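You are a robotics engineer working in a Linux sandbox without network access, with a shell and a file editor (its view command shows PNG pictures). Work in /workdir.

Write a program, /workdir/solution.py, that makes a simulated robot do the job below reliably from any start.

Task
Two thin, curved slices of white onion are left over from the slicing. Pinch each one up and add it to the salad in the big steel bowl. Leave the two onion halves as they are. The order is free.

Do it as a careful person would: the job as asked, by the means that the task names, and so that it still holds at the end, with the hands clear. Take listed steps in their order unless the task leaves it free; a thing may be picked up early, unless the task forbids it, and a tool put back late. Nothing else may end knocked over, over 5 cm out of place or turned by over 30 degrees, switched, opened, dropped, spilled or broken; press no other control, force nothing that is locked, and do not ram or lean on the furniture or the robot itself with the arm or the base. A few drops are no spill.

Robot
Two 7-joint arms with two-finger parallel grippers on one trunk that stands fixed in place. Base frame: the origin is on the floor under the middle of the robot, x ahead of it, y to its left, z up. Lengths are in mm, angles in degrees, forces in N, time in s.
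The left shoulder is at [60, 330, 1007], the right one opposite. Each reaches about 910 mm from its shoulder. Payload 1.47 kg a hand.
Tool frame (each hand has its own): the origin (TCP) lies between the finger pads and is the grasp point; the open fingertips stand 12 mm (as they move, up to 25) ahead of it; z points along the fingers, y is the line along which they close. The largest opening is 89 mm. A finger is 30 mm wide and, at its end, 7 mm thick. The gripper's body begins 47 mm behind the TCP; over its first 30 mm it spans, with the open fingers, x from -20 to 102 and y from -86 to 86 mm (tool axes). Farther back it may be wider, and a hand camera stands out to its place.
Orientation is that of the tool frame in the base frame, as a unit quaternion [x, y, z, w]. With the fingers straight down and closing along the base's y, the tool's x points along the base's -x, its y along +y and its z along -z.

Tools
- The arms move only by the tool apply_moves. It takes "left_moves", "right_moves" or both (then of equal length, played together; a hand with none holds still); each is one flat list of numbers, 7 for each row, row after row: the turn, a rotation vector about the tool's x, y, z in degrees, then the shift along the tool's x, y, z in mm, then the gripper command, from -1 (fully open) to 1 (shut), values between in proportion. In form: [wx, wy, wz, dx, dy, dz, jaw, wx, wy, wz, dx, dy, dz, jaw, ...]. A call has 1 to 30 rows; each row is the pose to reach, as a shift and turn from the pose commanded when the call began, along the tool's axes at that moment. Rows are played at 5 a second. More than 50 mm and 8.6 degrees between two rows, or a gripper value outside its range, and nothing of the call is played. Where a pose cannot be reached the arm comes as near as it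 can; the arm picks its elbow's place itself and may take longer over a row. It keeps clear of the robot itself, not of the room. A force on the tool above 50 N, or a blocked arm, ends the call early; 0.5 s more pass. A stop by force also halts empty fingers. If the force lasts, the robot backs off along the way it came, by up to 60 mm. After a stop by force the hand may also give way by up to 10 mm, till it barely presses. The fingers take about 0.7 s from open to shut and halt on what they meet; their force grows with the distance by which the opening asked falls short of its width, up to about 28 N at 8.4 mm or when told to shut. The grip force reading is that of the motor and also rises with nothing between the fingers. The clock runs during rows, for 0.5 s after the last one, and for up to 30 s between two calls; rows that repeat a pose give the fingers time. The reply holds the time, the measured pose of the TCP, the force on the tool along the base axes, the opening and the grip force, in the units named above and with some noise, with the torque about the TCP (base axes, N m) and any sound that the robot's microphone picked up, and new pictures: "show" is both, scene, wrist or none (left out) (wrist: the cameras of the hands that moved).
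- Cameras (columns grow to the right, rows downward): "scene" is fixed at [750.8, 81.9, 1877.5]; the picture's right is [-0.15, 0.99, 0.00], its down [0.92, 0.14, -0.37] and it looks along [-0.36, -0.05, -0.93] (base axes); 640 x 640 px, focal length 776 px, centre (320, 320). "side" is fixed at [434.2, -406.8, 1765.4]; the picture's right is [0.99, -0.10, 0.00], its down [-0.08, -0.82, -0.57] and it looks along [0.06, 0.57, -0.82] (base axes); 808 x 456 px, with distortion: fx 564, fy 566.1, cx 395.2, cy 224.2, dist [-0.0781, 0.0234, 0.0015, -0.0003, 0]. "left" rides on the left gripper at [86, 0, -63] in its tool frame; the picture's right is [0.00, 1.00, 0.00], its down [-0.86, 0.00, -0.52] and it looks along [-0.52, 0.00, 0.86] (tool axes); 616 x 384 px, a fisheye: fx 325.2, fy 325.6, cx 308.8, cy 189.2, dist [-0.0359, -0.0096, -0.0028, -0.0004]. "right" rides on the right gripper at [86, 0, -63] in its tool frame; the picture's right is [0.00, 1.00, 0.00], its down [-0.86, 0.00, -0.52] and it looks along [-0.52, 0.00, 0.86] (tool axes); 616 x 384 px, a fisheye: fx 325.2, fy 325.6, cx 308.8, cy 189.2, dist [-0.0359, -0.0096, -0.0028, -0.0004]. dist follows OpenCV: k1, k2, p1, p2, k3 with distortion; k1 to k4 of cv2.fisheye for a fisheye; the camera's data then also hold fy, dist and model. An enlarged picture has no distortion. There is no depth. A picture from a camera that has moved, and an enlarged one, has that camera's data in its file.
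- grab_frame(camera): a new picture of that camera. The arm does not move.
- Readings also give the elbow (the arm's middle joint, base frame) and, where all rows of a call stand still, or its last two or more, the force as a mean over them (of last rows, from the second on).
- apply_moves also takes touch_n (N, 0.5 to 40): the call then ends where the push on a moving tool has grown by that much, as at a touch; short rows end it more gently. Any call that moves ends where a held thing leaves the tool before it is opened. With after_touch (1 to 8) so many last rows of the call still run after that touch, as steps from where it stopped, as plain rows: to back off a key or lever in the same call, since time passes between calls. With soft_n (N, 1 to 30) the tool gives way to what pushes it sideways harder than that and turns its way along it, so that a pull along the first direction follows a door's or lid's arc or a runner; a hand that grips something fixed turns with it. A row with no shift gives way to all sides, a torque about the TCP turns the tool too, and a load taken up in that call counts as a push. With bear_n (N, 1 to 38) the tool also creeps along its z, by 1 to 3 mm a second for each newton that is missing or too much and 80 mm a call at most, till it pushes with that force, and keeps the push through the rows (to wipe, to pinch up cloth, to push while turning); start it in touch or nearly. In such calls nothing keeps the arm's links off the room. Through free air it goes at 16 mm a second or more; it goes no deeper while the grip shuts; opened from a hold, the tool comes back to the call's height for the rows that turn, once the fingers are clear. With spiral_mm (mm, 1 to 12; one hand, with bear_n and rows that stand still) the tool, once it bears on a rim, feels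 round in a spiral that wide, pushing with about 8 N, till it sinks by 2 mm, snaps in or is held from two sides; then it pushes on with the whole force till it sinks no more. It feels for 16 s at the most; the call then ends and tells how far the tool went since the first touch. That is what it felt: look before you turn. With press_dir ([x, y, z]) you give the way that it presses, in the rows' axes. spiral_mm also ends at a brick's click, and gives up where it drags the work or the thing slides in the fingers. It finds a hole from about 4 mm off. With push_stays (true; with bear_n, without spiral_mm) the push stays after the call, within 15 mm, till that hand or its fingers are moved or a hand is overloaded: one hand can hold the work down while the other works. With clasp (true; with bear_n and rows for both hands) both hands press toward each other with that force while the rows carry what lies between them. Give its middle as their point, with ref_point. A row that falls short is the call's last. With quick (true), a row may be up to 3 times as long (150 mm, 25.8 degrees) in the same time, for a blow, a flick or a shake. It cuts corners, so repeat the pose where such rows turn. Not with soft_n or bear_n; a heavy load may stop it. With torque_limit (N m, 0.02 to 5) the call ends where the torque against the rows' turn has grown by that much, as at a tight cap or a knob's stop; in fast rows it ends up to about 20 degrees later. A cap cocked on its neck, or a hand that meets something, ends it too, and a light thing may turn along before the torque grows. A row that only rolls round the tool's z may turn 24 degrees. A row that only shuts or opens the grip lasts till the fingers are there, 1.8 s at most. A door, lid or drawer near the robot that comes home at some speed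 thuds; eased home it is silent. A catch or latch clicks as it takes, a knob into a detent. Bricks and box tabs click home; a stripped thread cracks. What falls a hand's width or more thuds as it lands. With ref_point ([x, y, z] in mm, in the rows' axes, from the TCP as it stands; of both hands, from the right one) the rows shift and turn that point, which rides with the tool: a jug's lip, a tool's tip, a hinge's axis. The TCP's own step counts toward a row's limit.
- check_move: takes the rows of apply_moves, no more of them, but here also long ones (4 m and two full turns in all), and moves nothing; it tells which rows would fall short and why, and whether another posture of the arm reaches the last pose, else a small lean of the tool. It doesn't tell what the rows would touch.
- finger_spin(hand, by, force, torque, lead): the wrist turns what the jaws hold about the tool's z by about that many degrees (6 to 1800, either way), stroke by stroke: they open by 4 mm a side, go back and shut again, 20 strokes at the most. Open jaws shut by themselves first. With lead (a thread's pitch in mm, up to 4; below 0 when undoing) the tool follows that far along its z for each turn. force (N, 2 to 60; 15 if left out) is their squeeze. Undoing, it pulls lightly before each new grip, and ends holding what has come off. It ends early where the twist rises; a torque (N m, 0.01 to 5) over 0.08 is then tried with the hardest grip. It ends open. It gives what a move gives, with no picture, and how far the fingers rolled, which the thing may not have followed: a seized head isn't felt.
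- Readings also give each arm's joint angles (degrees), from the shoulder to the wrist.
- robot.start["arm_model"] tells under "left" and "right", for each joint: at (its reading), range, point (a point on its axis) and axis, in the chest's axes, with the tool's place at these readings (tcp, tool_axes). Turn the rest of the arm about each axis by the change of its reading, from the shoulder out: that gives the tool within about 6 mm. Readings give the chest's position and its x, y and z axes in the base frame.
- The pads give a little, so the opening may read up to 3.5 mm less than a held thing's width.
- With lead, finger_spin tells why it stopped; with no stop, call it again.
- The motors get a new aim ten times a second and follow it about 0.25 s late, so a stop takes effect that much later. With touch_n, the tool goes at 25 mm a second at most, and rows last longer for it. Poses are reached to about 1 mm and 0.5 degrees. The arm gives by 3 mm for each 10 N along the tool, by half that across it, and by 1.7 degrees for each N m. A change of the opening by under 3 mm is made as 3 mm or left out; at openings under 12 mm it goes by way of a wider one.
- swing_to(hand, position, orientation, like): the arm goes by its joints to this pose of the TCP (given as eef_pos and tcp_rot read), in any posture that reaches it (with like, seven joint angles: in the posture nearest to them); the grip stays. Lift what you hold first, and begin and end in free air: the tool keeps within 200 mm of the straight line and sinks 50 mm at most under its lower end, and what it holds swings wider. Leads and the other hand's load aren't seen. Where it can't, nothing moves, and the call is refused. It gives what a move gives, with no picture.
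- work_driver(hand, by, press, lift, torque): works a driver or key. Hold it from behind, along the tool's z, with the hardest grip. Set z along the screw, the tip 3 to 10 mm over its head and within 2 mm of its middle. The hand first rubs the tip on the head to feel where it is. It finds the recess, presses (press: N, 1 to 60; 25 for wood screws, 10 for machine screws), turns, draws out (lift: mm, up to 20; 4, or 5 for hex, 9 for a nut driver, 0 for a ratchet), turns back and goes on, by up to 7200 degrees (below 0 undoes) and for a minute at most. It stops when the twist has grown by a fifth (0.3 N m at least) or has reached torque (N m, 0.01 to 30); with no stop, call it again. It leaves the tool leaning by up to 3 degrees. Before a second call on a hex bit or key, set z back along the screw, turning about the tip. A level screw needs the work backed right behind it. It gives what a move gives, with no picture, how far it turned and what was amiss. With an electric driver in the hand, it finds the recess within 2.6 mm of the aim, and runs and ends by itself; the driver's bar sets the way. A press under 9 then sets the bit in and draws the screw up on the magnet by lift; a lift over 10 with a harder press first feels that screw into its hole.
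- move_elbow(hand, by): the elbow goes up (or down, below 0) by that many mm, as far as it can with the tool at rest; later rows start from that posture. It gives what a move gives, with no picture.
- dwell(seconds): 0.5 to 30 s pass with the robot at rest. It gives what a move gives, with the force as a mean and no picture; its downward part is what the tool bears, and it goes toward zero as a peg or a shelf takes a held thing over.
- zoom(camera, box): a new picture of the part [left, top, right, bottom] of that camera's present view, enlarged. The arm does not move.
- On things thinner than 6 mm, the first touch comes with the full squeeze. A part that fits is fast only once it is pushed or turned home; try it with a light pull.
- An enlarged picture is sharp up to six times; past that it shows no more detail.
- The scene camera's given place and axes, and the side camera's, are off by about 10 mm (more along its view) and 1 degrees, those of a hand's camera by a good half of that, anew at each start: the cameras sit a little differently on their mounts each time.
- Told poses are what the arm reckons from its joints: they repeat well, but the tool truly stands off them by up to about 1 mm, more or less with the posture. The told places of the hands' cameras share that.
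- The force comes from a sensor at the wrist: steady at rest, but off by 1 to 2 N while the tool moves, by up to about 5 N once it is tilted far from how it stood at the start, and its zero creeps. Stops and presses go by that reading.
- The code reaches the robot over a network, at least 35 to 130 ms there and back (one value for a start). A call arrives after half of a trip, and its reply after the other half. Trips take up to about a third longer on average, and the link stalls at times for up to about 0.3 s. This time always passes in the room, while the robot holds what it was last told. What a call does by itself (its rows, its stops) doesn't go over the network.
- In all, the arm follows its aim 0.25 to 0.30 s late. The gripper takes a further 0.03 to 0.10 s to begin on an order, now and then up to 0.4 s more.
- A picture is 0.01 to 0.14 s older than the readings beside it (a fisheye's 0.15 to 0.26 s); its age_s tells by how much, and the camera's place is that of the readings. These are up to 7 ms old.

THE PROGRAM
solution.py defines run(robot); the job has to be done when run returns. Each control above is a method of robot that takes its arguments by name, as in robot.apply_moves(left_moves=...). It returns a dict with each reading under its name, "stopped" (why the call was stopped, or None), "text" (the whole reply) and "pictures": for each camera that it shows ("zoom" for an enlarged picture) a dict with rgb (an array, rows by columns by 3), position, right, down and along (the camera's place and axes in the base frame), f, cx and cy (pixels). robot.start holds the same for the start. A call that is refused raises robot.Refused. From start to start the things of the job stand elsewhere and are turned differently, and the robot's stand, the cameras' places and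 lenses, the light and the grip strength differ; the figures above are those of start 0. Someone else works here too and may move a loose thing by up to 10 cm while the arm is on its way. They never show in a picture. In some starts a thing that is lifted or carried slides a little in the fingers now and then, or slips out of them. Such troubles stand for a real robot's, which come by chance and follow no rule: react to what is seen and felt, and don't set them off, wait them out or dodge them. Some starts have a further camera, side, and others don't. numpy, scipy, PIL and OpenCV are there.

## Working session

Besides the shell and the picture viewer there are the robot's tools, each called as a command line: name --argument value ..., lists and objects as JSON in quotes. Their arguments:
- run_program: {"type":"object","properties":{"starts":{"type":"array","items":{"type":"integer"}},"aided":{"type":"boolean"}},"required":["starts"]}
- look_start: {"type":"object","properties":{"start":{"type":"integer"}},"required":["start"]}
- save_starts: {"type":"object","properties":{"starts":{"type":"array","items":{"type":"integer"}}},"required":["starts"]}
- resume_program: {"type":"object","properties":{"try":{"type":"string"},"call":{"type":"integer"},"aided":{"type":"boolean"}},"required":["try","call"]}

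Start 0 reads:
time_s: 0.0
left_eef_pos: [354.4, 167.7, 1229.9]
left_tcp_rot: [0.0, 1.0, 0.0, 0.001]
left_force: [0.0, 0.0, 0.0]
left_wrist_torque: [0.0, 0.0, 0.0]
left_width: 88.8
left_grip_force: 0.1
left_joint angles: [52.1, -19.9, -16.1, 91.5, -5.7, 107.5, -144.8]
left_elbow: [40.0, 379.9, 1300.1]
right_eef_pos: [286.9, -142.5, 1291.6]
right_tcp_rot: [0.0, 1.0, 0.0, 0.0]
right_force: [0.0, 0.0, 0.0]
right_wrist_torque: [0.0, 0.0, 0.0]
right_width: 88.8
right_grip_force: 0.1
right_joint angles: [44.3, -18.1, -3.0, 78.4, -1.1, 119.7, -139.2]
right_elbow: [32.1, -361.1, 1302.1]
chest position: [0.1, -0.1, 1007.0]
chest axes: [[1.0, -0.0002, 0.0], [0.0002, 1.0, 0.0], [0.0, 0.0, 1.0]]
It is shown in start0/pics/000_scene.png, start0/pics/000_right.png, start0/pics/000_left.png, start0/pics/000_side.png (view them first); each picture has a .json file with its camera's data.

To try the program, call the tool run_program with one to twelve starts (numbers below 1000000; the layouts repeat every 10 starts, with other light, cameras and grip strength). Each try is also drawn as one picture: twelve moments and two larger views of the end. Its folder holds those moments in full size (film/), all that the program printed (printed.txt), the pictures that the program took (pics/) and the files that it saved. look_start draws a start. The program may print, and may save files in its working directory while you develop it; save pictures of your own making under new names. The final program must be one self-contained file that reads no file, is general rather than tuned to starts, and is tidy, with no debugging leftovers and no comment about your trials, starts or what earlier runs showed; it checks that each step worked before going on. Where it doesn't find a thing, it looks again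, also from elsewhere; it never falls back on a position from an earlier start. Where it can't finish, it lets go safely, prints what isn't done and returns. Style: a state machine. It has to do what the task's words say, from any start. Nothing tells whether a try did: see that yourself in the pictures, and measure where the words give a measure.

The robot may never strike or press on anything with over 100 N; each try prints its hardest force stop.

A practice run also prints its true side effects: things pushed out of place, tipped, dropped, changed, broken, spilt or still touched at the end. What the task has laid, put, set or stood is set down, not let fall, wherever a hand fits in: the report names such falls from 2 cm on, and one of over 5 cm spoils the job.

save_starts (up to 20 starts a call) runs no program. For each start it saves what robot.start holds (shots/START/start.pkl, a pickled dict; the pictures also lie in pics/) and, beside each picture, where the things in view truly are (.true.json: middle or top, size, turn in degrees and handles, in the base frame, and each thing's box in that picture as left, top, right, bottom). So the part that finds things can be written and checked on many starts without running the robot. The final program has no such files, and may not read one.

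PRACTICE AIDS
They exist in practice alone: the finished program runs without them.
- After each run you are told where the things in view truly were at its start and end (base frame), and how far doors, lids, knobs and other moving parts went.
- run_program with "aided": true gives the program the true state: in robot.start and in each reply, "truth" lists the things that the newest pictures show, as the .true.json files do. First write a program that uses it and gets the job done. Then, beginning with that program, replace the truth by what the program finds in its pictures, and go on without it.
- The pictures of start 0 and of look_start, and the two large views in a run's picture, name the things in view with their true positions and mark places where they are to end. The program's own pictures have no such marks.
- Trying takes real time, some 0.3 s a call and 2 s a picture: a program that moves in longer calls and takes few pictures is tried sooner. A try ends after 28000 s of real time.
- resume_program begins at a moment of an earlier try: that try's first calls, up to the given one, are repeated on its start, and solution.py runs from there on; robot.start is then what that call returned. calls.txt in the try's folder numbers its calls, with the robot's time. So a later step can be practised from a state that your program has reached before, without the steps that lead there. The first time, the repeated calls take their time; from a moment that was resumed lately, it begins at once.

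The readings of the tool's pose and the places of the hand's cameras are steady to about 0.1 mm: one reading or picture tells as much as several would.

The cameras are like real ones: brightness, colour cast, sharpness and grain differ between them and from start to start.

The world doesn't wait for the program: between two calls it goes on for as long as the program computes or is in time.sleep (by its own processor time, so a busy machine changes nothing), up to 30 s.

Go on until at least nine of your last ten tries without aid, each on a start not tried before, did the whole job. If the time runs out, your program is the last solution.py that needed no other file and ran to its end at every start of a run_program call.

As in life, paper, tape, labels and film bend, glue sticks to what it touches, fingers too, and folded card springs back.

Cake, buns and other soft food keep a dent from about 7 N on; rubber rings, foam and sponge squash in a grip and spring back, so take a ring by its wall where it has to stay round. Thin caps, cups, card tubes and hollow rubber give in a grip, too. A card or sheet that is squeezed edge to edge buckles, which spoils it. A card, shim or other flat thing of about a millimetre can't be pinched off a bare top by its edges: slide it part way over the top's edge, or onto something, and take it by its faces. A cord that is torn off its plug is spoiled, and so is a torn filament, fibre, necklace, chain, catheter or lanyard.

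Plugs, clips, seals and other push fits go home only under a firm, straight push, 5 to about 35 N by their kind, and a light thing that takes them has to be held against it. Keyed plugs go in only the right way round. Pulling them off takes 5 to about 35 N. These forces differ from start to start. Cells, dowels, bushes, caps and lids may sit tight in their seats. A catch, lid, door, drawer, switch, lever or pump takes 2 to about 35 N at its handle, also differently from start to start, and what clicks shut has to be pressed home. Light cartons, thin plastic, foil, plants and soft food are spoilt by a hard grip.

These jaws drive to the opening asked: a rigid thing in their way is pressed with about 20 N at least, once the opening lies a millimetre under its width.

```bash
cd /workdir; ls -laR . | head -50; cat start0/pics/*.json
```

```text
.:
total 16
drwxr-xr-x  4 agent agent 4096 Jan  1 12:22 .
drwxr-xr-x 22 root  root  4096 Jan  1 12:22 ..
drwxr-xr-x  2 agent agent 4096 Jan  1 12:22 pics
drwxr-xr-x  3 agent agent 4096 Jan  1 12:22 start0

./pics:
total 8
drwxr-xr-x 2 agent agent 4096 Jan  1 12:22 .
drwxr-xr-x 4 agent agent 4096 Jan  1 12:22 ..

./start0:
total 12
drwxr-xr-x 3 agent agent 4096 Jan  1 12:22 .
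drwxr-xr-x 4 agent agent 4096 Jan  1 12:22 ..
drwxr-xr-x 2 agent agent 4096 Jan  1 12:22 pics

./start0/pics:
total 1728
drwxr-xr-x 2 agent agent   4096 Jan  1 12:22 .
drwxr-xr-x 3 agent agent   4096 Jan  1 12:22 ..
-rw-r--r-- 1 agent agent    272 Jan  1  1970 000_left.json
-rw-r--r-- 1 agent agent 313702 Jan  1  1970 000_left.png
-rw-r--r-- 1 agent agent    273 Jan  1  1970 000_right.json
-rw-r--r-- 1 agent agent 329124 Jan  1  1970 000_right.png
-rw-r--r-- 1 agent agent    194 Jan  1  1970 000_scene.json
-rw-r--r-- 1 agent agent 563213 Jan  1  1970 000_scene.png
-rw-r--r-- 1 agent agent    276 Jan  1  1970 000_side.json
-rw-r--r-- 1 agent agent 529816 Jan  1  1970 000_side.png
{"position": [267.4, 167.3, 1293.1], "right": [-0.0019, 1.0, 0.0004], "down": [0.8554, 0.0015, 0.5179], "along": [0.5179, 0.0013, -0.8554], "f": 325.2, "cx": 308.8, "cy": 189.2, "fy": 325.6, "dist": [-0.0359, -0.0096, -0.0028, -0.0004], "model": "fisheye", "age_s": 0.225}{"position": [201.5, -143.1, 1355.4], "right": [-0.0023, 1.0, 0.0001], "down": [0.8557, 0.0019, 0.5174], "along": [0.5174, 0.0013, -0.8557], "f": 325.2, "cx": 308.8, "cy": 189.2, "fy": 325.6, "dist": [-0.0359, -0.0096, -0.0028, -0.0004], "model": "fisheye", "age_s": 0.178}{"position": [750.8, 81.9, 1877.5], "right": [-0.1471, 0.9891, 0.0], "down": [0.9207, 0.1369, -0.3655], "along": [-0.3615, -0.0538, -0.9308], "f": 776.3, "cx": 320.0, "cy": 320.0, "age_s": 0.14}{"position": [434.2, -406.8, 1765.4], "right": [0.9947, -0.1025, 0.0], "down": [-0.0844, -0.8184, -0.5684], "along": [0.0583, 0.5654, -0.8228], "f": 564.0, "cx": 395.2, "cy": 224.2, "fy": 566.1, "dist": [-0.0781, 0.0234, 0.0015, -0.0003, 0], "model": "radial", "age_s": 0.119}
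```

View /workdir/start0/pics/000_scene.png

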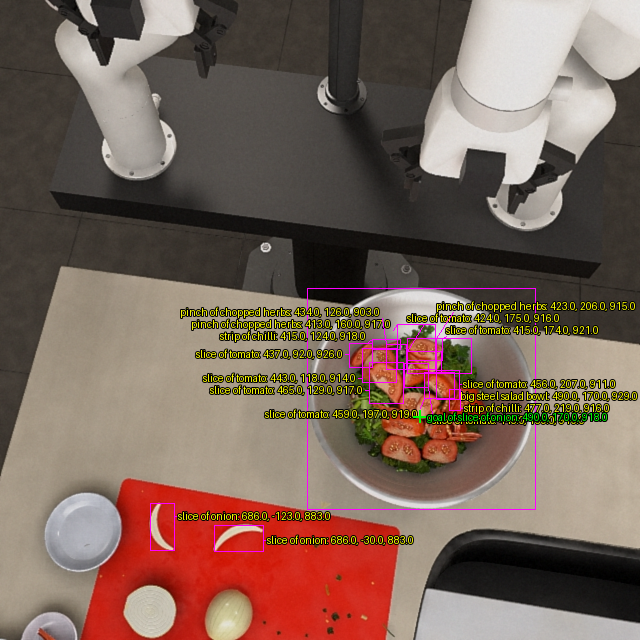

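View /workdir/start0/pics/000_right.png

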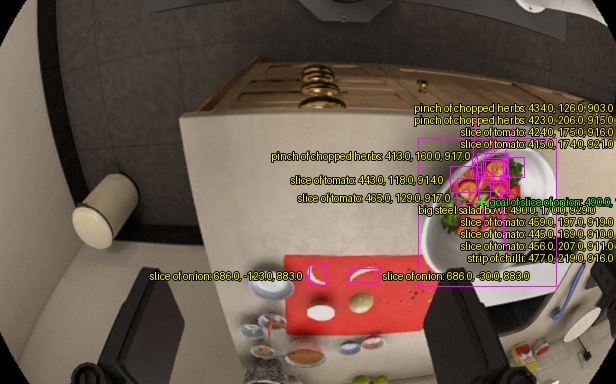

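View /workdir/start0/pics/000_left.png

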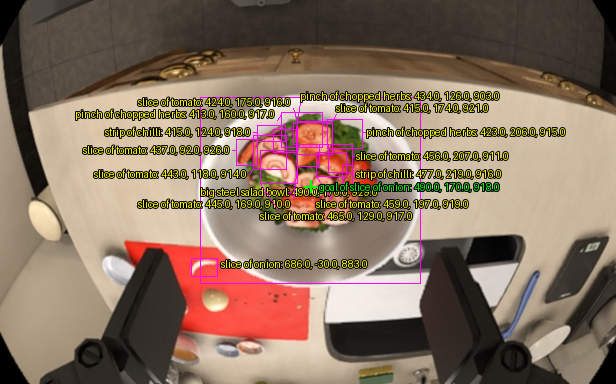

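View /workdir/start0/pics/000_side.png

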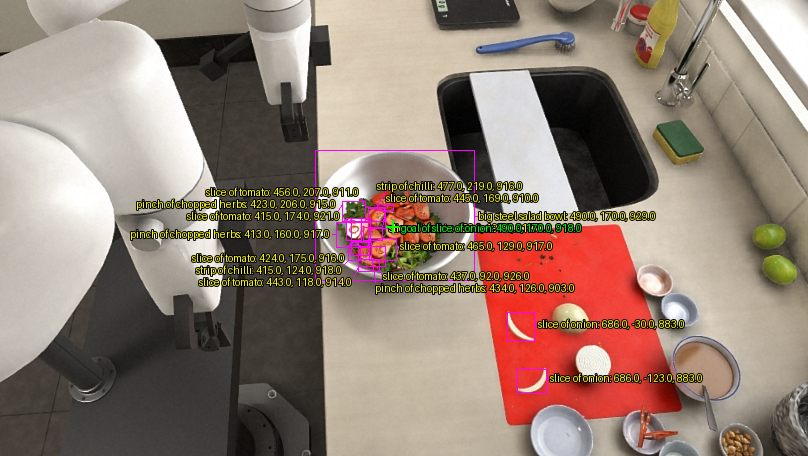

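save_starts --starts '[0,1,2,3,4,5,6,7,8,9,10,11,12,13,14,15,16,17,18,19]'

```text
shots/0: start.pkl, pics/000_scene.true.json, pics/000_right.true.json, pics/000_left.true.json, pics/000_side.true.json
shots/1: start.pkl, pics/000_scene.true.json, pics/000_right.true.json, pics/000_left.true.json, pics/000_side.true.json
shots/2: start.pkl, pics/000_scene.true.json, pics/000_right.true.json, pics/000_left.true.json, pics/000_side.true.json
shots/3: start.pkl, pics/000_scene.true.json, pics/000_right.true.json, pics/000_left.true.json, pics/000_side.true.json
shots/4: start.pkl, pics/000_scene.true.json, pics/000_right.true.json, pics/000_left.true.json, pics/000_side.true.json
shots/5: start.pkl, pics/000_scene.true.json, pics/000_right.true.json, pics/000_left.true.json, pics/000_side.true.json
shots/6: start.pkl, pics/000_scene.true.json, pics/000_right.true.json, pics/000_left.true.json, pics/000_side.true.json
shots/7: start.pkl, pics/000_scene.true.json, pics/000_right.true.json, pics/000_left.true.json, pics/000_side.true.json
shots/8: start.pkl, pics/000_scene.true.json, pics/000_right.true.json, pics/000_left.true.json, pics/000_side.true.json
shots/9: start.pkl, pics/000_scene.true.json, pics/000_right.true.json, pics/000_left.true.json, pics/000_side.true.json
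shots/10: start.pkl, pics/000_scene.true.json, pics/000_right.true.json, pics/000_left.true.json, pics/000_side.true.json
shots/11: start.pkl, pics/000_scene.true.json, pics/000_right.true.json, pics/000_left.true.json, pics/000_side.true.json
shots/12: start.pkl, pics/000_scene.true.json, pics/000_right.true.json, pics/000_left.true.json, pics/000_side.true.json
shots/13: start.pkl, pics/000_scene.true.json, pics/000_right.true.json, pics/000_left.true.json, pics/000_side.true.json
shots/14: start.pkl, pics/000_scene.true.json, pics/000_right.true.json, pics/000_left.true.json, pics/000_side.true.json
shots/15: start.pkl, pics/000_scene.true.json, pics/000_right.true.json, pics/000_left.true.json, pics/000_side.true.json
shots/16: start.pkl, pics/000_scene.true.json, pics/000_right.true.json, pics/000_left.true.json, pics/000_side.true.json
shots/17: start.pkl, pics/000_scene.true.json, pics/000_right.true.json, pics/000_left.true.json, pics/000_side.true.json
shots/18: start.pkl, pics/000_scene.true.json, pics/000_right.true.json, pics/000_left.true.json, pics/000_side.true.json
shots/19: start.pkl, pics/000_scene.true.json, pics/000_right.true.json, pics/000_left.true.json, pics/000_side.true.json
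```

```bash
cd /workdir; ls -R shots | head -40; nproc; python3 -c "import cv2,scipy,numpy,sys;print(cv2.__version__,scipy.__version__,numpy.__version__,sys.version)"; pip list 2>/dev/null
```

```text
shots:
0
1
10
11
12
13
14
15
16
17
18
19
2
3
4
5
6
7
8
9

shots/0:
pics
start.pkl

shots/0/pics:
000_left.json
000_left.png
000_left.true.json
000_right.json
000_right.png
000_right.true.json
000_scene.json
000_scene.png
000_scene.true.json
000_side.json
000_side.png
000_side.true.json

2
4.12.0 1.16.1 2.3.5 3.13.15 (main, Aug  5 2026, 12:25:43) [GCC 15.3.0]
```

```bash
cd /workdir; cat shots/0/pics/000_scene.true.json; echo; python3 -c "
import pickle,numpy as np
s=pickle.load(open('shots/0/start.pkl','rb'))
for k,v in s.items():
    if k=='pictures':
        for c,p in v.items(): print(c,{a:(b if a!='rgb' else b.shape) for a,b in p.items()})
    else: print(k,repr(v))
"
python3 - <<'E'
import json,glob
for i in range(20):
    seen={}
    for f in glob.glob(f'/workdir/shots/{i}/pics/*.true.json'):
        d=json.load(open(f))
        L=d if isinstance(d,list) else d.get('things',d)
        for t in L:
            if 'onion' in t['name'] or 'bowl' in t['name']:
                tt={k:v for k,v in t.items() if k!='box'}
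                seen[json.dumps(tt)]=1
    print(i)
    for s in sorted(seen): print('  ',s)
E
```

```text
{"time_s": 0.0, "things": [{"name": "slice of onion", "centre": [686.0, -123.0, 883.0], "size": [53.0, 36.0, 4.0], "yaw": 59.0, "tilt": 0, "foot_top_z": [881.0, 885.0], "box": [150, 503, 174, 550]}, {"name": "big steel salad bowl", "centre": [490.0, 170.0, 929.0], "size": [278.0, 278.0, 98.0], "yaw": -90.0, "tilt": 0, "foot_top_z": [880.0, 978.0], "box": [307, 288, 535, 509]}, {"name": "slice of onion", "centre": [686.0, -30.0, 883.0], "size": [57.0, 34.0, 4.0], "yaw": -32.0, "tilt": 0, "foot_top_z": [881.0, 885.0], "box": [214, 525, 263, 551]}, {"name": "slice of tomato", "centre": [415.0, 174.0, 921.0], "size": [45.0, 30.0, 5.0], "yaw": -80.0, "tilt": 2, "foot_top_z": [918.0, 924.0], "box": [407, 338, 442, 360]}, {"name": "slice of tomato", "centre": [424.0, 175.0, 916.0], "size": [45.0, 44.0, 6.0], "yaw": -90.0, "tilt": 2, "foot_top_z": [912.0, 920.0], "box": [407, 351, 441, 373]}, {"name": "strip of chilli", "centre": [415.0, 124.0, 918.0], "size": [38.0, 19.0, 3.0], "yaw": -78.0, "tilt": 55, "foot_top_z": [902.0, 933.0], "box": [372, 339, 400, 349]}, {"name": "slice of tomato", "centre": [437.0, 92.0, 926.0], "size": [29.0, 34.0, 19.0], "yaw": -90.0, "tilt": 7, "foot_top_z": [914.0, 938.0], "box": [349, 343, 372, 367]}, {"name": "pinch of chopped herbs", "centre": [413.0, 160.0, 917.0], "size": [46.0, 56.0, 40.0], "yaw": -88.0, "tilt": 1, "foot_top_z": [897.0, 938.0], "box": [397, 324, 435, 369]}, {"name": "slice of tomato", "centre": [459.0, 197.0, 919.0], "size": [40.0, 32.0, 10.0], "yaw": -89.0, "tilt": 0, "foot_top_z": [914.0, 924.0], "box": [424, 372, 454, 398]}, {"name": "slice of tomato", "centre": [445.0, 169.0, 910.0], "size": [31.0, 42.0, 5.0], "yaw":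 -90.0, "tilt": 1, "foot_top_z": [908.0, 913.0], "box": [404, 363, 428, 387]}, {"name": "slice of tomato", "centre": [443.0, 118.0, 914.0], "size": [42.0, 47.0, 7.0], "yaw": -92.0, "tilt": 10, "foot_top_z": [905.0, 923.0], "box": [362, 348, 396, 382]}, {"name": "pinch of chopped herbs", "centre": [423.0, 206.0, 915.0], "size": [51.0, 48.0, 36.0], "yaw": -91.0, "tilt": 0, "foot_top_z": [897.0, 933.0], "box": [436, 338, 471, 373]}, {"name": "slice of tomato", "centre": [465.0, 129.0, 917.0], "size": [48.0, 48.0, 7.0], "yaw": -91.0, "tilt": 11, "foot_top_z": [907.0, 927.0], "box": [369, 362, 403, 403]}, {"name": "slice of tomato", "centre": [456.0, 207.0, 911.0], "size": [37.0, 37.0, 6.0], "yaw": -89.0, "tilt": 0, "foot_top_z": [908.0, 914.0], "box": [436, 370, 459, 399]}, {"name": "pinch of chopped herbs", "centre": [434.0, 126.0, 903.0], "size": [41.0, 42.0, 11.0], "yaw": -90.0, "tilt": 0, "foot_top_z": [897.0, 908.0], "box": [386, 344, 406, 369]}, {"name": "strip of chilli", "centre": [477.0, 219.0, 916.0], "size": [11.0, 28.0, 3.0], "yaw": -74.0, "tilt": 67, "foot_top_z": [907.0, 924.0], "box": [449, 389, 460, 410]}]}
stopped None
text 'time_s: 0.0\nleft_eef_pos: [354.4, 167.7, 1229.9]\nleft_tcp_rot: [0.0, 1.0, 0.0, 0.001]\nleft_force: [0.0, 0.0, 0.0]\nleft_wrist_torque: [0.0, 0.0, 0.0]\nleft_width: 88.8\nleft_grip_force: 0.1\nleft_joint angles: [52.1, -19.9, -16.1, 91.5, -5.7, 107.5, -144.8]\nleft_elbow: [40.0, 379.9, 1300.1]\nright_eef_pos: [286.9, -142.5, 1291.6]\nright_tcp_rot: [0.0, 1.0, 0.0, 0.0]\nright_force: [0.0, 0.0, 0.0]\nright_wrist_torque: [0.0, 0.0, 0.0]\nright_width: 88.8\nright_grip_force: 0.1\nright_joint angles: [44.3, -18.1, -3.0, 78.4, -1.1, 119.7, -139.2]\nright_elbow: [32.1, -361.1, 1302.1]\nchest position: [0.1, -0.1, 1007.0]\nchest axes: [[1.0, -0.0002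, 0.0], [0.0002, 1.0, 0.0], [0.0, 0.0, 1.0]]'
time_s 0.0
left_eef_pos [354.4, 167.7, 1229.9]
left_tcp_rot [0.0, 1.0, 0.0, 0.001]
left_force [0.0, 0.0, 0.0]
left_wrist_torque [0.0, 0.0, 0.0]
left_width 88.8
left_grip_force 0.1
left_joint angles [52.1, -19.9, -16.1, 91.5, -5.7, 107.5, -144.8]
left_elbow [40.0, 379.9, 1300.1]
right_eef_pos [286.9, -142.5, 1291.6]
right_tcp_rot [0.0, 1.0, 0.0, 0.0]
right_force [0.0, 0.0, 0.0]
right_wrist_torque [0.0, 0.0, 0.0]
right_width 88.8
right_grip_force 0.1
right_joint angles [44.3, -18.1, -3.0, 78.4, -1.1, 119.7, -139.2]
right_elbow [32.1, -361.1, 1302.1]
chest position [0.1, -0.1, 1007.0]
chest axes [[1.0, -0.0002, 0.0], [0.0002, 1.0, 0.0], [0.0, 0.0, 1.0]]
scene {'position': array([ 750.8,   81.9, 1877.5]), 'right': array([-0.1471,  0.9891,  0.    ]), 'down': array([ 0.9207,  0.1369, -0.3655]), 'along': array([-0.3615, -0.0538, -0.9308]), 'f': 776.3, 'cx': 320.0, 'cy': 320.0, 'age_s': 0.14, 'rgb': (640, 640, 3)}
right {'position': array([ 201.5, -143.1, 1355.4]), 'right': array([-2.3e-03,  1.0e+00,  1.0e-04]), 'down': array([0.8557, 0.0019, 0.5174]), 'along': array([ 0.5174,  0.0013, -0.8557]), 'f': 325.2, 'cx': 308.8, 'cy': 189.2, 'fy': 325.6, 'dist': array([-0.0359, -0.0096, -0.0028, -0.0004]), 'model': 'fisheye', 'age_s': 0.178, 'rgb': (384, 616, 3)}
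left {'position': array([ 267.4,  167.3, 1293.1]), 'right': array([-1.9e-03,  1.0e+00,  4.0e-04]), 'down': array([0.8554, 0.0015, 0.5179]), 'along': array([ 0.5179,  0.0013, -0.8554]), 'f': 325.2, 'cx': 308.8, 'cy': 189.2, 'fy': 325.6, 'dist': array([-0.0359, -0.0096, -0.0028, -0.0004]), 'model': 'fisheye', 'age_s': 0.225, 'rgb': (384, 616, 3)}
side {'position': array([ 434.2, -406.8, 1765.4]), 'right': array([ 0.9947, -0.1025,  0.    ]), 'down': array([-0.0844, -0.8184, -0.5684]), 'along': array([ 0.0583,  0.5654, -0.8228]), 'f': 564.0, 'cx': 395.2, 'cy': 224.2, 'fy': 566.1, 'dist': array([-0.0781,  0.0234,  0.0015, -0.0003,  0.    ]), 'model': 'radial', 'age_s': 0.119, 'rgb': (456, 808, 3)}
arm_model {'left': {'at': [52.09, -19.86, -16.13, 91.49, -5.68, 107.5, -144.82], 'range': [[-175.0, 175.0], [-116.0, 118.0], [-175.0, 175.0], [-3.0, 181.0], [-175.0, 175.0], [-95.0, 178.0], [-175.0, 175.0]], 'point': [[60.0, 330.0, 0.0], [60.0, 330.0, 0.0], [-1.1, 408.5, 275.6], [39.5, 380.1, 292.7], [291.9, 211.7, 469.6], [291.9, 211.7, 469.6], [354.1, 167.9, 372.7]], 'axis': [[0.0, 0.0, -1.0], [0.789, 0.6144, 0.0], [0.2087, -0.268, -0.9405], [0.5974, 0.7964, -0.0944], [-0.7795, 0.549, -0.3017], [0.5758, 0.8176, 0.0], [-0.0009, 0.0006, 1.0]], 'slides': [False, False, False, False, False, False, False], 'tcp': [354.2, 167.8, 222.9], 'tool_axes': [[-1.0, -0.0004, -0.0009], [-0.0004, 1.0, -0.0006], [0.0009, -0.0006, -1.0]]}, 'right': {'at': [44.34, -18.08, -3.05, 78.41, -1.13, 119.66, -139.18], 'range': [[-175.0, 175.0], [-116.0, 118.0], [-175.0, 175.0], [-3.0, 181.0], [-175.0, 175.0], [-95.0, 178.0], [-175.0, 175.0]], 'point': [[60.0, -330.0, 0.0], [60.0, -330.0, 0.0], [-5.0, -393.5, 278.5], [32.6, -360.7, 294.8], [229.6, -192.0, 531.5], [229.6, -192.0, 531.5], [287.1, -142.3, 434.5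]], 'axis': [[0.0, 0.0, 1.0], [-0.6989, 0.7152, 0.0], [-0.2219, -0.2169, 0.9506], [-0.6618, 0.7495, 0.0165], [0.6569, 0.5691, 0.4945], [-0.6545, 0.7561, -0.0006], [0.0002, -0.0007, -1.0]], 'slides': [False, False, False, False, False, False, False], 'tcp': [287.1, -142.4, 284.7], 'tool_axes': [[-1.0, -0.001, -0.0002], [-0.001, 1.0, -0.0007], [0.0002, -0.0007, -1.0]]}}
0
   {"name": "big steel salad bowl", "centre": [490.0, 170.0, 929.0], "size": [278.0, 278.0, 98.0], "yaw": -90.0, "tilt": 0, "foot_top_z": [880.0, 978.0]}
   {"name": "slice of onion", "centre": [686.0, -123.0, 883.0], "size": [53.0, 36.0, 4.0], "yaw": 59.0, "tilt": 0, "foot_top_z": [881.0, 885.0]}
   {"name": "slice of onion", "centre": [686.0, -30.0, 883.0], "size": [57.0, 34.0, 4.0], "yaw": -32.0, "tilt": 0, "foot_top_z": [881.0, 885.0]}
1
   {"name": "big steel salad bowl", "centre": [467.0, 176.0, 929.0], "size": [278.0, 278.0, 98.0], "yaw": 8.0, "tilt": 0, "foot_top_z": [880.0, 978.0]}
   {"name": "slice of onion", "centre": [690.0, -100.0, 883.0], "size": [53.0, 36.0, 4.0], "yaw": -90.0, "tilt": 0, "foot_top_z": [881.0, 885.0]}
   {"name": "slice of onion", "centre": [690.0, -20.0, 883.0], "size": [57.0, 34.0, 4.0], "yaw": -90.0, "tilt": 0, "foot_top_z": [881.0, 885.0]}
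2
   {"name": "big steel salad bowl", "centre": [402.0, 73.0, 929.0], "size": [278.0, 278.0, 98.0], "yaw": 180.0, "tilt": 0, "foot_top_z": [880.0, 978.0]}
   {"name": "slice of onion", "centre": [644.0, -92.0, 883.0], "size": [57.0, 34.0, 4.0], "yaw": 39.0, "tilt": 0, "foot_top_z": [881.0, 885.0]}
   {"name": "slice of onion", "centre": [649.0, -218.0, 883.0], "size": [53.0, 36.0, 4.0], "yaw": -64.0, "tilt": 0, "foot_top_z": [881.0, 885.0]}
3
   {"name": "big steel salad bowl", "centre": [440.0, 70.0, 929.0], "size": [278.0, 278.0, 98.0], "yaw": -90.0, "tilt": 0, "foot_top_z": [880.0, 978.0]}
   {"name": "slice of onion", "centre": [611.0, -217.0, 883.0], "size": [53.0, 36.0, 4.0], "yaw": 108.0, "tilt": 0, "foot_top_z": [881.0, 885.0]}
   {"name": "slice of onion", "centre": [661.0, -86.0, 883.0], "size": [57.0, 34.0, 4.0], "yaw": -95.0, "tilt": 0, "foot_top_z": [881.0, 885.0]}
4
   {"name": "big steel salad bowl", "centre": [440.0, 70.0, 929.0], "size": [278.0, 278.0, 98.0], "yaw": -90.0, "tilt": 0, "foot_top_z": [880.0, 978.0]}
   {"name": "slice of onion", "centre": [619.0, -209.0, 883.0], "size": [53.0, 36.0, 4.0], "yaw": -110.0, "tilt": 0, "foot_top_z": [881.0, 885.0]}
   {"name": "slice of onion", "centre": [623.0, -74.0, 883.0], "size": [57.0, 34.0, 4.0], "yaw": 112.0, "tilt": 0, "foot_top_z": [881.0, 885.0]}
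5
   {"name": "big steel salad bowl", "centre": [485.0, 113.0, 929.0], "size": [278.0, 278.0, 98.0], "yaw": 89.0, "tilt": 0, "foot_top_z": [880.0, 978.0]}
   {"name": "slice of onion", "centre": [677.0, -41.0, 883.0], "size": [57.0, 34.0, 4.0], "yaw": 106.0, "tilt": 0, "foot_top_z": [881.0, 885.0]}
   {"name": "slice of onion", "centre": [690.0, -150.0, 883.0], "size": [53.0, 36.0, 4.0], "yaw": -90.0, "tilt": 0, "foot_top_z": [881.0, 885.0]}
6
   {"name": "big steel salad bowl", "centre": [523.0, 53.0, 929.0], "size": [278.0, 278.0, 98.0], "yaw": 87.0, "tilt": 0, "foot_top_z": [880.0, 978.0]}
   {"name": "slice of onion", "centre": [721.0, -236.0, 883.0], "size": [53.0, 36.0, 4.0], "yaw": 171.0, "tilt": 0, "foot_top_z": [881.0, 885.0]}
   {"name": "slice of onion", "centre": [749.0, -72.0, 883.0], "size": [57.0, 34.0, 4.0], "yaw": -106.0, "tilt": 0, "foot_top_z": [881.0, 885.0]}
7
   {"name": "big steel salad bowl", "centre": [459.0, 115.0, 929.0], "size": [278.0, 278.0, 98.0], "yaw": -86.0, "tilt": 0, "foot_top_z": [880.0, 978.0]}
   {"name": "slice of onion", "centre": [658.0, -163.0, 883.0], "size": [53.0, 36.0, 4.0], "yaw": 61.0, "tilt": 0, "foot_top_z": [881.0, 885.0]}
   {"name": "slice of onion", "centre": [693.0, -30.0, 883.0], "size": [57.0, 34.0, 4.0], "yaw": 46.0, "tilt": 0, "foot_top_z": [881.0, 885.0]}
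8
   {"name": "big steel salad bowl", "centre": [471.0, 2.0, 929.0], "size": [278.0, 278.0, 98.0], "yaw": -171.0, "tilt": 0, "foot_top_z": [880.0, 978.0]}
   {"name": "slice of onion", "centre": [690.0, -150.0, 883.0], "size": [53.0, 36.0, 4.0], "yaw": -90.0, "tilt": 0, "foot_top_z": [881.0, 885.0]}
   {"name": "slice of onion", "centre": [702.0, -27.0, 883.0], "size": [57.0, 34.0, 4.0], "yaw": 71.0, "tilt": 0, "foot_top_z": [881.0, 885.0]}
9
   {"name": "big steel salad bowl", "centre": [490.0, 120.0, 929.0], "size": [278.0, 278.0, 98.0], "yaw": -90.0, "tilt": 0, "foot_top_z": [880.0, 978.0]}
   {"name": "slice of onion", "centre": [667.0, -146.0, 883.0], "size": [53.0, 36.0, 4.0], "yaw": 58.0, "tilt": 0, "foot_top_z": [881.0, 885.0]}
   {"name": "slice of onion", "centre": [714.0, -58.0, 883.0], "size": [57.0, 34.0, 4.0], "yaw": -93.0, "tilt": 0, "foot_top_z": [881.0, 885.0]}
10
   {"name": "big steel salad bowl", "centre": [490.0, 170.0, 929.0], "size": [278.0, 278.0, 98.0], "yaw": -90.0, "tilt": 0, "foot_top_z": [880.0, 978.0]}
   {"name": "slice of onion", "centre": [686.0, -123.0, 883.0], "size": [53.0, 36.0, 4.0], "yaw": 59.0, "tilt": 0, "foot_top_z": [881.0, 885.0]}
   {"name": "slice of onion", "centre": [686.0, -30.0, 883.0], "size": [57.0, 34.0, 4.0], "yaw": -32.0, "tilt": 0, "foot_top_z": [881.0, 885.0]}
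11
   {"name": "big steel salad bowl", "centre": [467.0, 176.0, 929.0], "size": [278.0, 278.0, 98.0], "yaw": 8.0, "tilt": 0, "foot_top_z": [880.0, 978.0]}
   {"name": "slice of onion", "centre": [690.0, -100.0, 883.0], "size": [53.0, 36.0, 4.0], "yaw": -90.0, "tilt": 0, "foot_top_z": [881.0, 885.0]}
   {"name": "slice of onion", "centre": [690.0, -20.0, 883.0], "size": [57.0, 34.0, 4.0], "yaw": -90.0, "tilt": 0, "foot_top_z": [881.0, 885.0]}
12
   {"name": "big steel salad bowl", "centre": [402.0, 73.0, 929.0], "size": [278.0, 278.0, 98.0], "yaw": 180.0, "tilt": 0, "foot_top_z": [880.0, 978.0]}
   {"name": "slice of onion", "centre": [644.0, -92.0, 883.0], "size": [57.0, 34.0, 4.0], "yaw": 39.0, "tilt": 0, "foot_top_z": [881.0, 885.0]}
   {"name": "slice of onion", "centre": [649.0, -218.0, 883.0], "size": [53.0, 36.0, 4.0], "yaw": -64.0, "tilt": 0, "foot_top_z": [881.0, 885.0]}
13
   {"name": "big steel salad bowl", "centre": [440.0, 70.0, 929.0], "size": [278.0, 278.0, 98.0], "yaw": -90.0, "tilt": 0, "foot_top_z": [880.0, 978.0]}
   {"name": "slice of onion", "centre": [611.0, -217.0, 883.0], "size": [53.0, 36.0, 4.0], "yaw": 108.0, "tilt": 0, "foot_top_z": [881.0, 885.0]}
   {"name": "slice of onion", "centre": [661.0, -86.0, 883.0], "size": [57.0, 34.0, 4.0], "yaw": -96.0, "tilt": 0, "foot_top_z": [881.0, 885.0]}
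14
   {"name": "big steel salad bowl", "centre": [440.0, 70.0, 929.0], "size": [278.0, 278.0, 98.0], "yaw": -90.0, "tilt": 0, "foot_top_z": [880.0, 978.0]}
   {"name": "slice of onion", "centre": [619.0, -209.0, 883.0], "size": [53.0, 36.0, 4.0], "yaw": -110.0, "tilt": 0, "foot_top_z": [881.0, 885.0]}
   {"name": "slice of onion", "centre": [623.0, -74.0, 883.0], "size": [57.0, 34.0, 4.0], "yaw": 112.0, "tilt": 0, "foot_top_z": [881.0, 885.0]}
15
   {"name": "big steel salad bowl", "centre": [485.0, 113.0, 929.0], "size": [278.0, 278.0, 98.0], "yaw": 89.0, "tilt": 0, "foot_top_z": [880.0, 978.0]}
   {"name": "slice of onion", "centre": [677.0, -41.0, 883.0], "size": [57.0, 34.0, 4.0], "yaw": 106.0, "tilt": 0, "foot_top_z": [881.0, 885.0]}
   {"name": "slice of onion", "centre": [690.0, -150.0, 883.0], "size": [53.0, 36.0, 4.0], "yaw": -90.0, "tilt": 0, "foot_top_z": [881.0, 885.0]}
16
   {"name": "big steel salad bowl", "centre": [523.0, 53.0, 929.0], "size": [278.0, 278.0, 98.0], "yaw": 87.0, "tilt": 0, "foot_top_z": [880.0, 978.0]}
   {"name": "slice of onion", "centre": [721.0, -236.0, 883.0], "size": [53.0, 36.0, 4.0], "yaw": 171.0, "tilt": 0, "foot_top_z": [881.0, 885.0]}
   {"name": "slice of onion", "centre": [749.0, -72.0, 883.0], "size": [57.0, 34.0, 4.0], "yaw": -106.0, "tilt": 0, "foot_top_z": [881.0, 885.0]}
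17
   {"name": "big steel salad bowl", "centre": [459.0, 115.0, 929.0], "size": [278.0, 278.0, 98.0], "yaw": -86.0, "tilt": 0, "foot_top_z": [880.0, 978.0]}
   {"name": "slice of onion", "centre": [658.0, -163.0, 883.0], "size": [53.0, 36.0, 4.0], "yaw": 61.0, "tilt": 0, "foot_top_z": [881.0, 885.0]}
   {"name": "slice of onion", "centre": [693.0, -30.0, 883.0], "size": [57.0, 34.0, 4.0], "yaw": 46.0, "tilt": 0, "foot_top_z": [881.0, 885.0]}
18
   {"name": "big steel salad bowl", "centre": [471.0, 2.0, 929.0], "size": [278.0, 278.0, 98.0], "yaw": -171.0, "tilt": 0, "foot_top_z": [880.0, 978.0]}
   {"name": "slice of onion", "centre": [690.0, -150.0, 883.0], "size": [53.0, 36.0, 4.0], "yaw": -90.0, "tilt": 0, "foot_top_z": [881.0, 885.0]}
   {"name": "slice of onion", "centre": [702.0, -27.0, 883.0], "size": [57.0, 34.0, 4.0], "yaw": 71.0, "tilt": 0, "foot_top_z": [881.0, 885.0]}
19
   {"name": "big steel salad bowl", "centre": [490.0, 120.0, 929.0], "size": [278.0, 278.0, 98.0], "yaw": -90.0, "tilt": 0, "foot_top_z": [880.0, 978.0]}
   {"name": "slice of onion", "centre": [667.0, -146.0, 883.0], "size": [53.0, 36.0, 4.0], "yaw": 58.0, "tilt": 0, "foot_top_z": [881.0, 885.0]}
   {"name": "slice of onion", "centre": [714.0, -58.0, 883.0], "size": [57.0, 34.0, 4.0], "yaw": -93.0, "tilt": 0, "foot_top_z": [881.0, 885.0]}
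```

```bash
cd /workdir; mkdir -p v; python3 - <<'E'
import pickle,numpy as np,cv2
S=[pickle.load(open(f'shots/{i}/start.pkl','rb')) for i in range(20)]
for i,s in enumerate(S):
    print(i,s['left_eef_pos'],s['right_eef_pos'],s['left_tcp_rot'],s['right_tcp_rot'],s['chest position'],{c:(p['rgb'].shape,round(p['f']),np.round(p['position']).tolist()) for c,p in s['pictures'].items() if c in('scene','side')})
def mont(ims,n,w):
    ims=[cv2.resize(im,(w,int(w*ims[0].shape[0]/ims[0].shape[1])),interpolation=cv2.INTER_AREA) for im in ims]
    while len(ims)%n: ims.append(ims[0]*0)
    return np.vstack([np.hstack(ims[i:i+n]) for i in range(0,len(ims),n)])
cv2.imwrite('v/scene_a.png',mont([s['pictures']['scene']['rgb'][...,::-1] for s in S[:10]],4,480))
cv2.imwrite('v/scene_b.png',mont([s['pictures']['scene']['rgb'][...,::-1] for s in S[10:]],4,480))
cv2.imwrite('v/right_a.png',mont([s['pictures']['right']['rgb'][...,::-1] for s in S[:12]],3,616))
E
```

```text
0 [354.4, 167.7, 1229.9] [286.9, -142.5, 1291.6] [0.0, 1.0, 0.0, 0.001] [0.0, 1.0, 0.0, 0.0] [0.1, -0.1, 1007.0] {'scene': ((640, 640, 3), 776, [751.0, 82.0, 1878.0]), 'side': ((456, 808, 3), 564, [434.0, -407.0, 1765.0])}
1 [356.8, 162.9, 1218.9] [294.0, -128.4, 1285.7] [0.001, 1.0, 0.001, 0.003] [0.001, 1.0, 0.0, 0.0] [0.0, -0.1, 1006.9] {'scene': ((640, 640, 3), 754, [651.0, 200.0, 1900.0]), 'side': ((456, 808, 3), 447, [688.0, -407.0, 1713.0])}
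2 [383.3, 81.1, 1168.4] [327.4, -213.3, 1239.0] [0.0, 1.0, 0.001, -0.001] [0.0, 1.0, 0.0, 0.001] [0.1, 0.1, 1006.9] {'scene': ((640, 640, 3), 712, [754.0, -69.0, 1866.0]), 'side': ((456, 808, 3), 579, [583.0, 624.0, 1614.0])}
3 [372.7, 119.6, 1226.9] [337.4, -199.2, 1198.2] [0.0, 1.0, 0.0, 0.0] [0.0, 1.0, 0.0, 0.0] [0.1, 0.0, 1007.1] {'scene': ((640, 640, 3), 711, [706.0, -64.0, 1853.0]), 'side': ((456, 808, 3), 579, [883.0, 773.0, 1807.0])}
4 [382.3, 84.4, 1168.9] [277.9, -158.9, 1293.9] [0.001, 1.0, 0.0, 0.0] [0.0, 1.0, 0.001, 0.0] [0.1, -0.1, 1006.9] {'scene': ((640, 640, 3), 718, [508.0, 55.0, 1904.0]), 'side': ((456, 808, 3), 579, [584.0, 584.0, 1625.0])}
5 [375.3, 111.8, 1222.8] [345.1, -185.1, 1236.3] [0.0, 1.0, 0.0, 0.0] [0.0, 1.0, 0.001, 0.001] [0.1, -0.0, 1006.9] {'scene': ((640, 640, 3), 879, [620.0, 20.0, 1898.0]), 'side': ((456, 808, 3), 435, [1008.0, -385.0, 1546.0])}
6 [309.0, 84.7, 1259.6] [337.8, -197.6, 1241.8] [0.0, 1.0, 0.0, 0.0] [0.001, 1.0, 0.0, 0.0] [0.1, -0.0, 1006.9] {'scene': ((640, 640, 3), 710, [798.0, -146.0, 1860.0]), 'side': ((456, 808, 3), 481, [616.0, -694.0, 1566.0])}
7 [301.7, 109.2, 1293.7] [363.7, -146.2, 1256.6] [0.0, 1.0, 0.001, 0.0] [0.001, 1.0, -0.001, -0.001] [-0.0, 0.1, 1007.1] {'scene': ((640, 640, 3), 719, [425.0, -22.0, 1909.0]), 'side': ((456, 808, 3), 579, [518.0, 677.0, 1596.0])}
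8 [370.2, 127.5, 1233.1] [326.2, -214.8, 1224.8] [0.0, 1.0, 0.0, 0.0] [0.001, 1.0, 0.002, -0.003] [0.0, -0.2, 1007.1] {'scene': ((640, 640, 3), 677, [746.0, -127.0, 1824.0]), 'side': ((456, 808, 3), 499, [722.0, -644.0, 1510.0])}
9 [309.2, 83.6, 1247.2] [344.6, -186.4, 1200.7] [0.0, 1.0, 0.001, 0.0] [0.0, 1.0, -0.001, 0.001] [0.0, -0.1, 1007.1] {'scene': ((640, 640, 3), 809, [794.0, 12.0, 1836.0]), 'side': ((456, 808, 3), 579, [675.0, 621.0, 1611.0])}
10 [345.9, 183.1, 1235.9] [369.5, -130.0, 1251.8] [0.001, 1.0, 0.0, 0.0] [0.0, 1.0, 0.0, 0.0] [-0.1, 0.1, 1007.0] {'scene': ((640, 640, 3), 879, [490.0, -100.0, 1904.0]), 'side': ((456, 808, 3), 562, [1134.0, 198.0, 1587.0])}
11 [368.0, 134.2, 1243.2] [301.0, -109.4, 1261.9] [0.0, 1.0, 0.0, 0.0] [0.0, 1.0, 0.0, 0.001] [-0.1, 0.1, 1007.2] {'scene': ((640, 640, 3), 879, [775.0, -206.0, 2193.0]), 'side': ((456, 808, 3), 579, [1138.0, 544.0, 1960.0])}
12 [377.8, 102.2, 1212.5] [338.4, -197.1, 1208.7] [0.001, 1.0, 0.0, 0.0] [0.0, 1.0, 0.0, 0.0] [-0.0, -0.1, 1007.1] {'scene': ((640, 640, 3), 667, [498.0, -69.0, 1933.0]), 'side': ((456, 808, 3), 579, [886.0, 385.0, 1667.0])}
13 [366.9, 136.5, 1242.0] [282.7, -150.8, 1293.4] [0.0, 1.0, 0.0, 0.0] [0.0, 1.0, 0.0, 0.001] [-0.0, -0.1, 1007.1] {'scene': ((640, 640, 3), 735, [519.0, 10.0, 1896.0]), 'side': ((456, 808, 3), 446, [729.0, -642.0, 1514.0])}
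14 [311.2, 75.3, 1257.2] [321.7, -223.4, 1290.2] [0.0, 1.0, 0.0, 0.0] [0.0, 1.0, 0.0, 0.0] [0.0, -0.1, 1006.9] {'scene': ((640, 640, 3), 860, [576.0, 13.0, 1897.0]), 'side': ((456, 808, 3), 579, [930.0, -799.0, 1794.0])}
15 [363.2, 144.1, 1204.0] [342.1, -191.0, 1230.4] [0.0, 1.0, 0.0, 0.0] [0.0, 1.0, 0.0, 0.0] [-0.0, -0.0, 1007.0] {'scene': ((640, 640, 3), 713, [751.0, -53.0, 1856.0]), 'side': ((456, 808, 3), 579, [835.0, -985.0, 2228.0])}
16 [367.0, 137.5, 1223.0] [339.9, -195.6, 1212.8] [-0.001, 1.0, 0.0, -0.001] [0.001, 1.0, 0.0, 0.0] [-0.3, 0.1, 1006.9] {'scene': ((640, 640, 3), 798, [674.0, -38.0, 1902.0]), 'side': ((456, 808, 3), 500, [1236.0, 4.0, 1502.0])}
17 [362.6, 147.9, 1196.5] [292.5, -131.4, 1298.0] [0.0, 1.0, 0.0, 0.0] [0.0, 1.0, 0.0, -0.001] [-0.1, -0.0, 1007.0] {'scene': ((640, 640, 3), 650, [664.0, -149.0, 1867.0]), 'side': ((456, 808, 3), 579, [682.0, 595.0, 1648.0])}
18 [382.9, 83.9, 1202.4] [291.9, -131.5, 1268.9] [-0.001, 1.0, 0.0, 0.0] [0.001, 1.0, 0.0, 0.0] [0.1, 0.1, 1007.0] {'scene': ((640, 640, 3), 764, [640.0, 12.0, 1870.0]), 'side': ((456, 808, 3), 579, [947.0, 816.0, 1730.0])}
19 [359.3, 156.6, 1192.0] [292.0, -131.5, 1276.8] [0.0, 1.0, 0.001, 0.001] [-0.001, 1.0, 0.0, 0.001] [-0.0, -0.1, 1007.0] {'scene': ((640, 640, 3), 848, [515.0, -167.0, 1873.0]), 'side': ((456, 808, 3), 452, [1091.0, -238.0, 1548.0])}
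```

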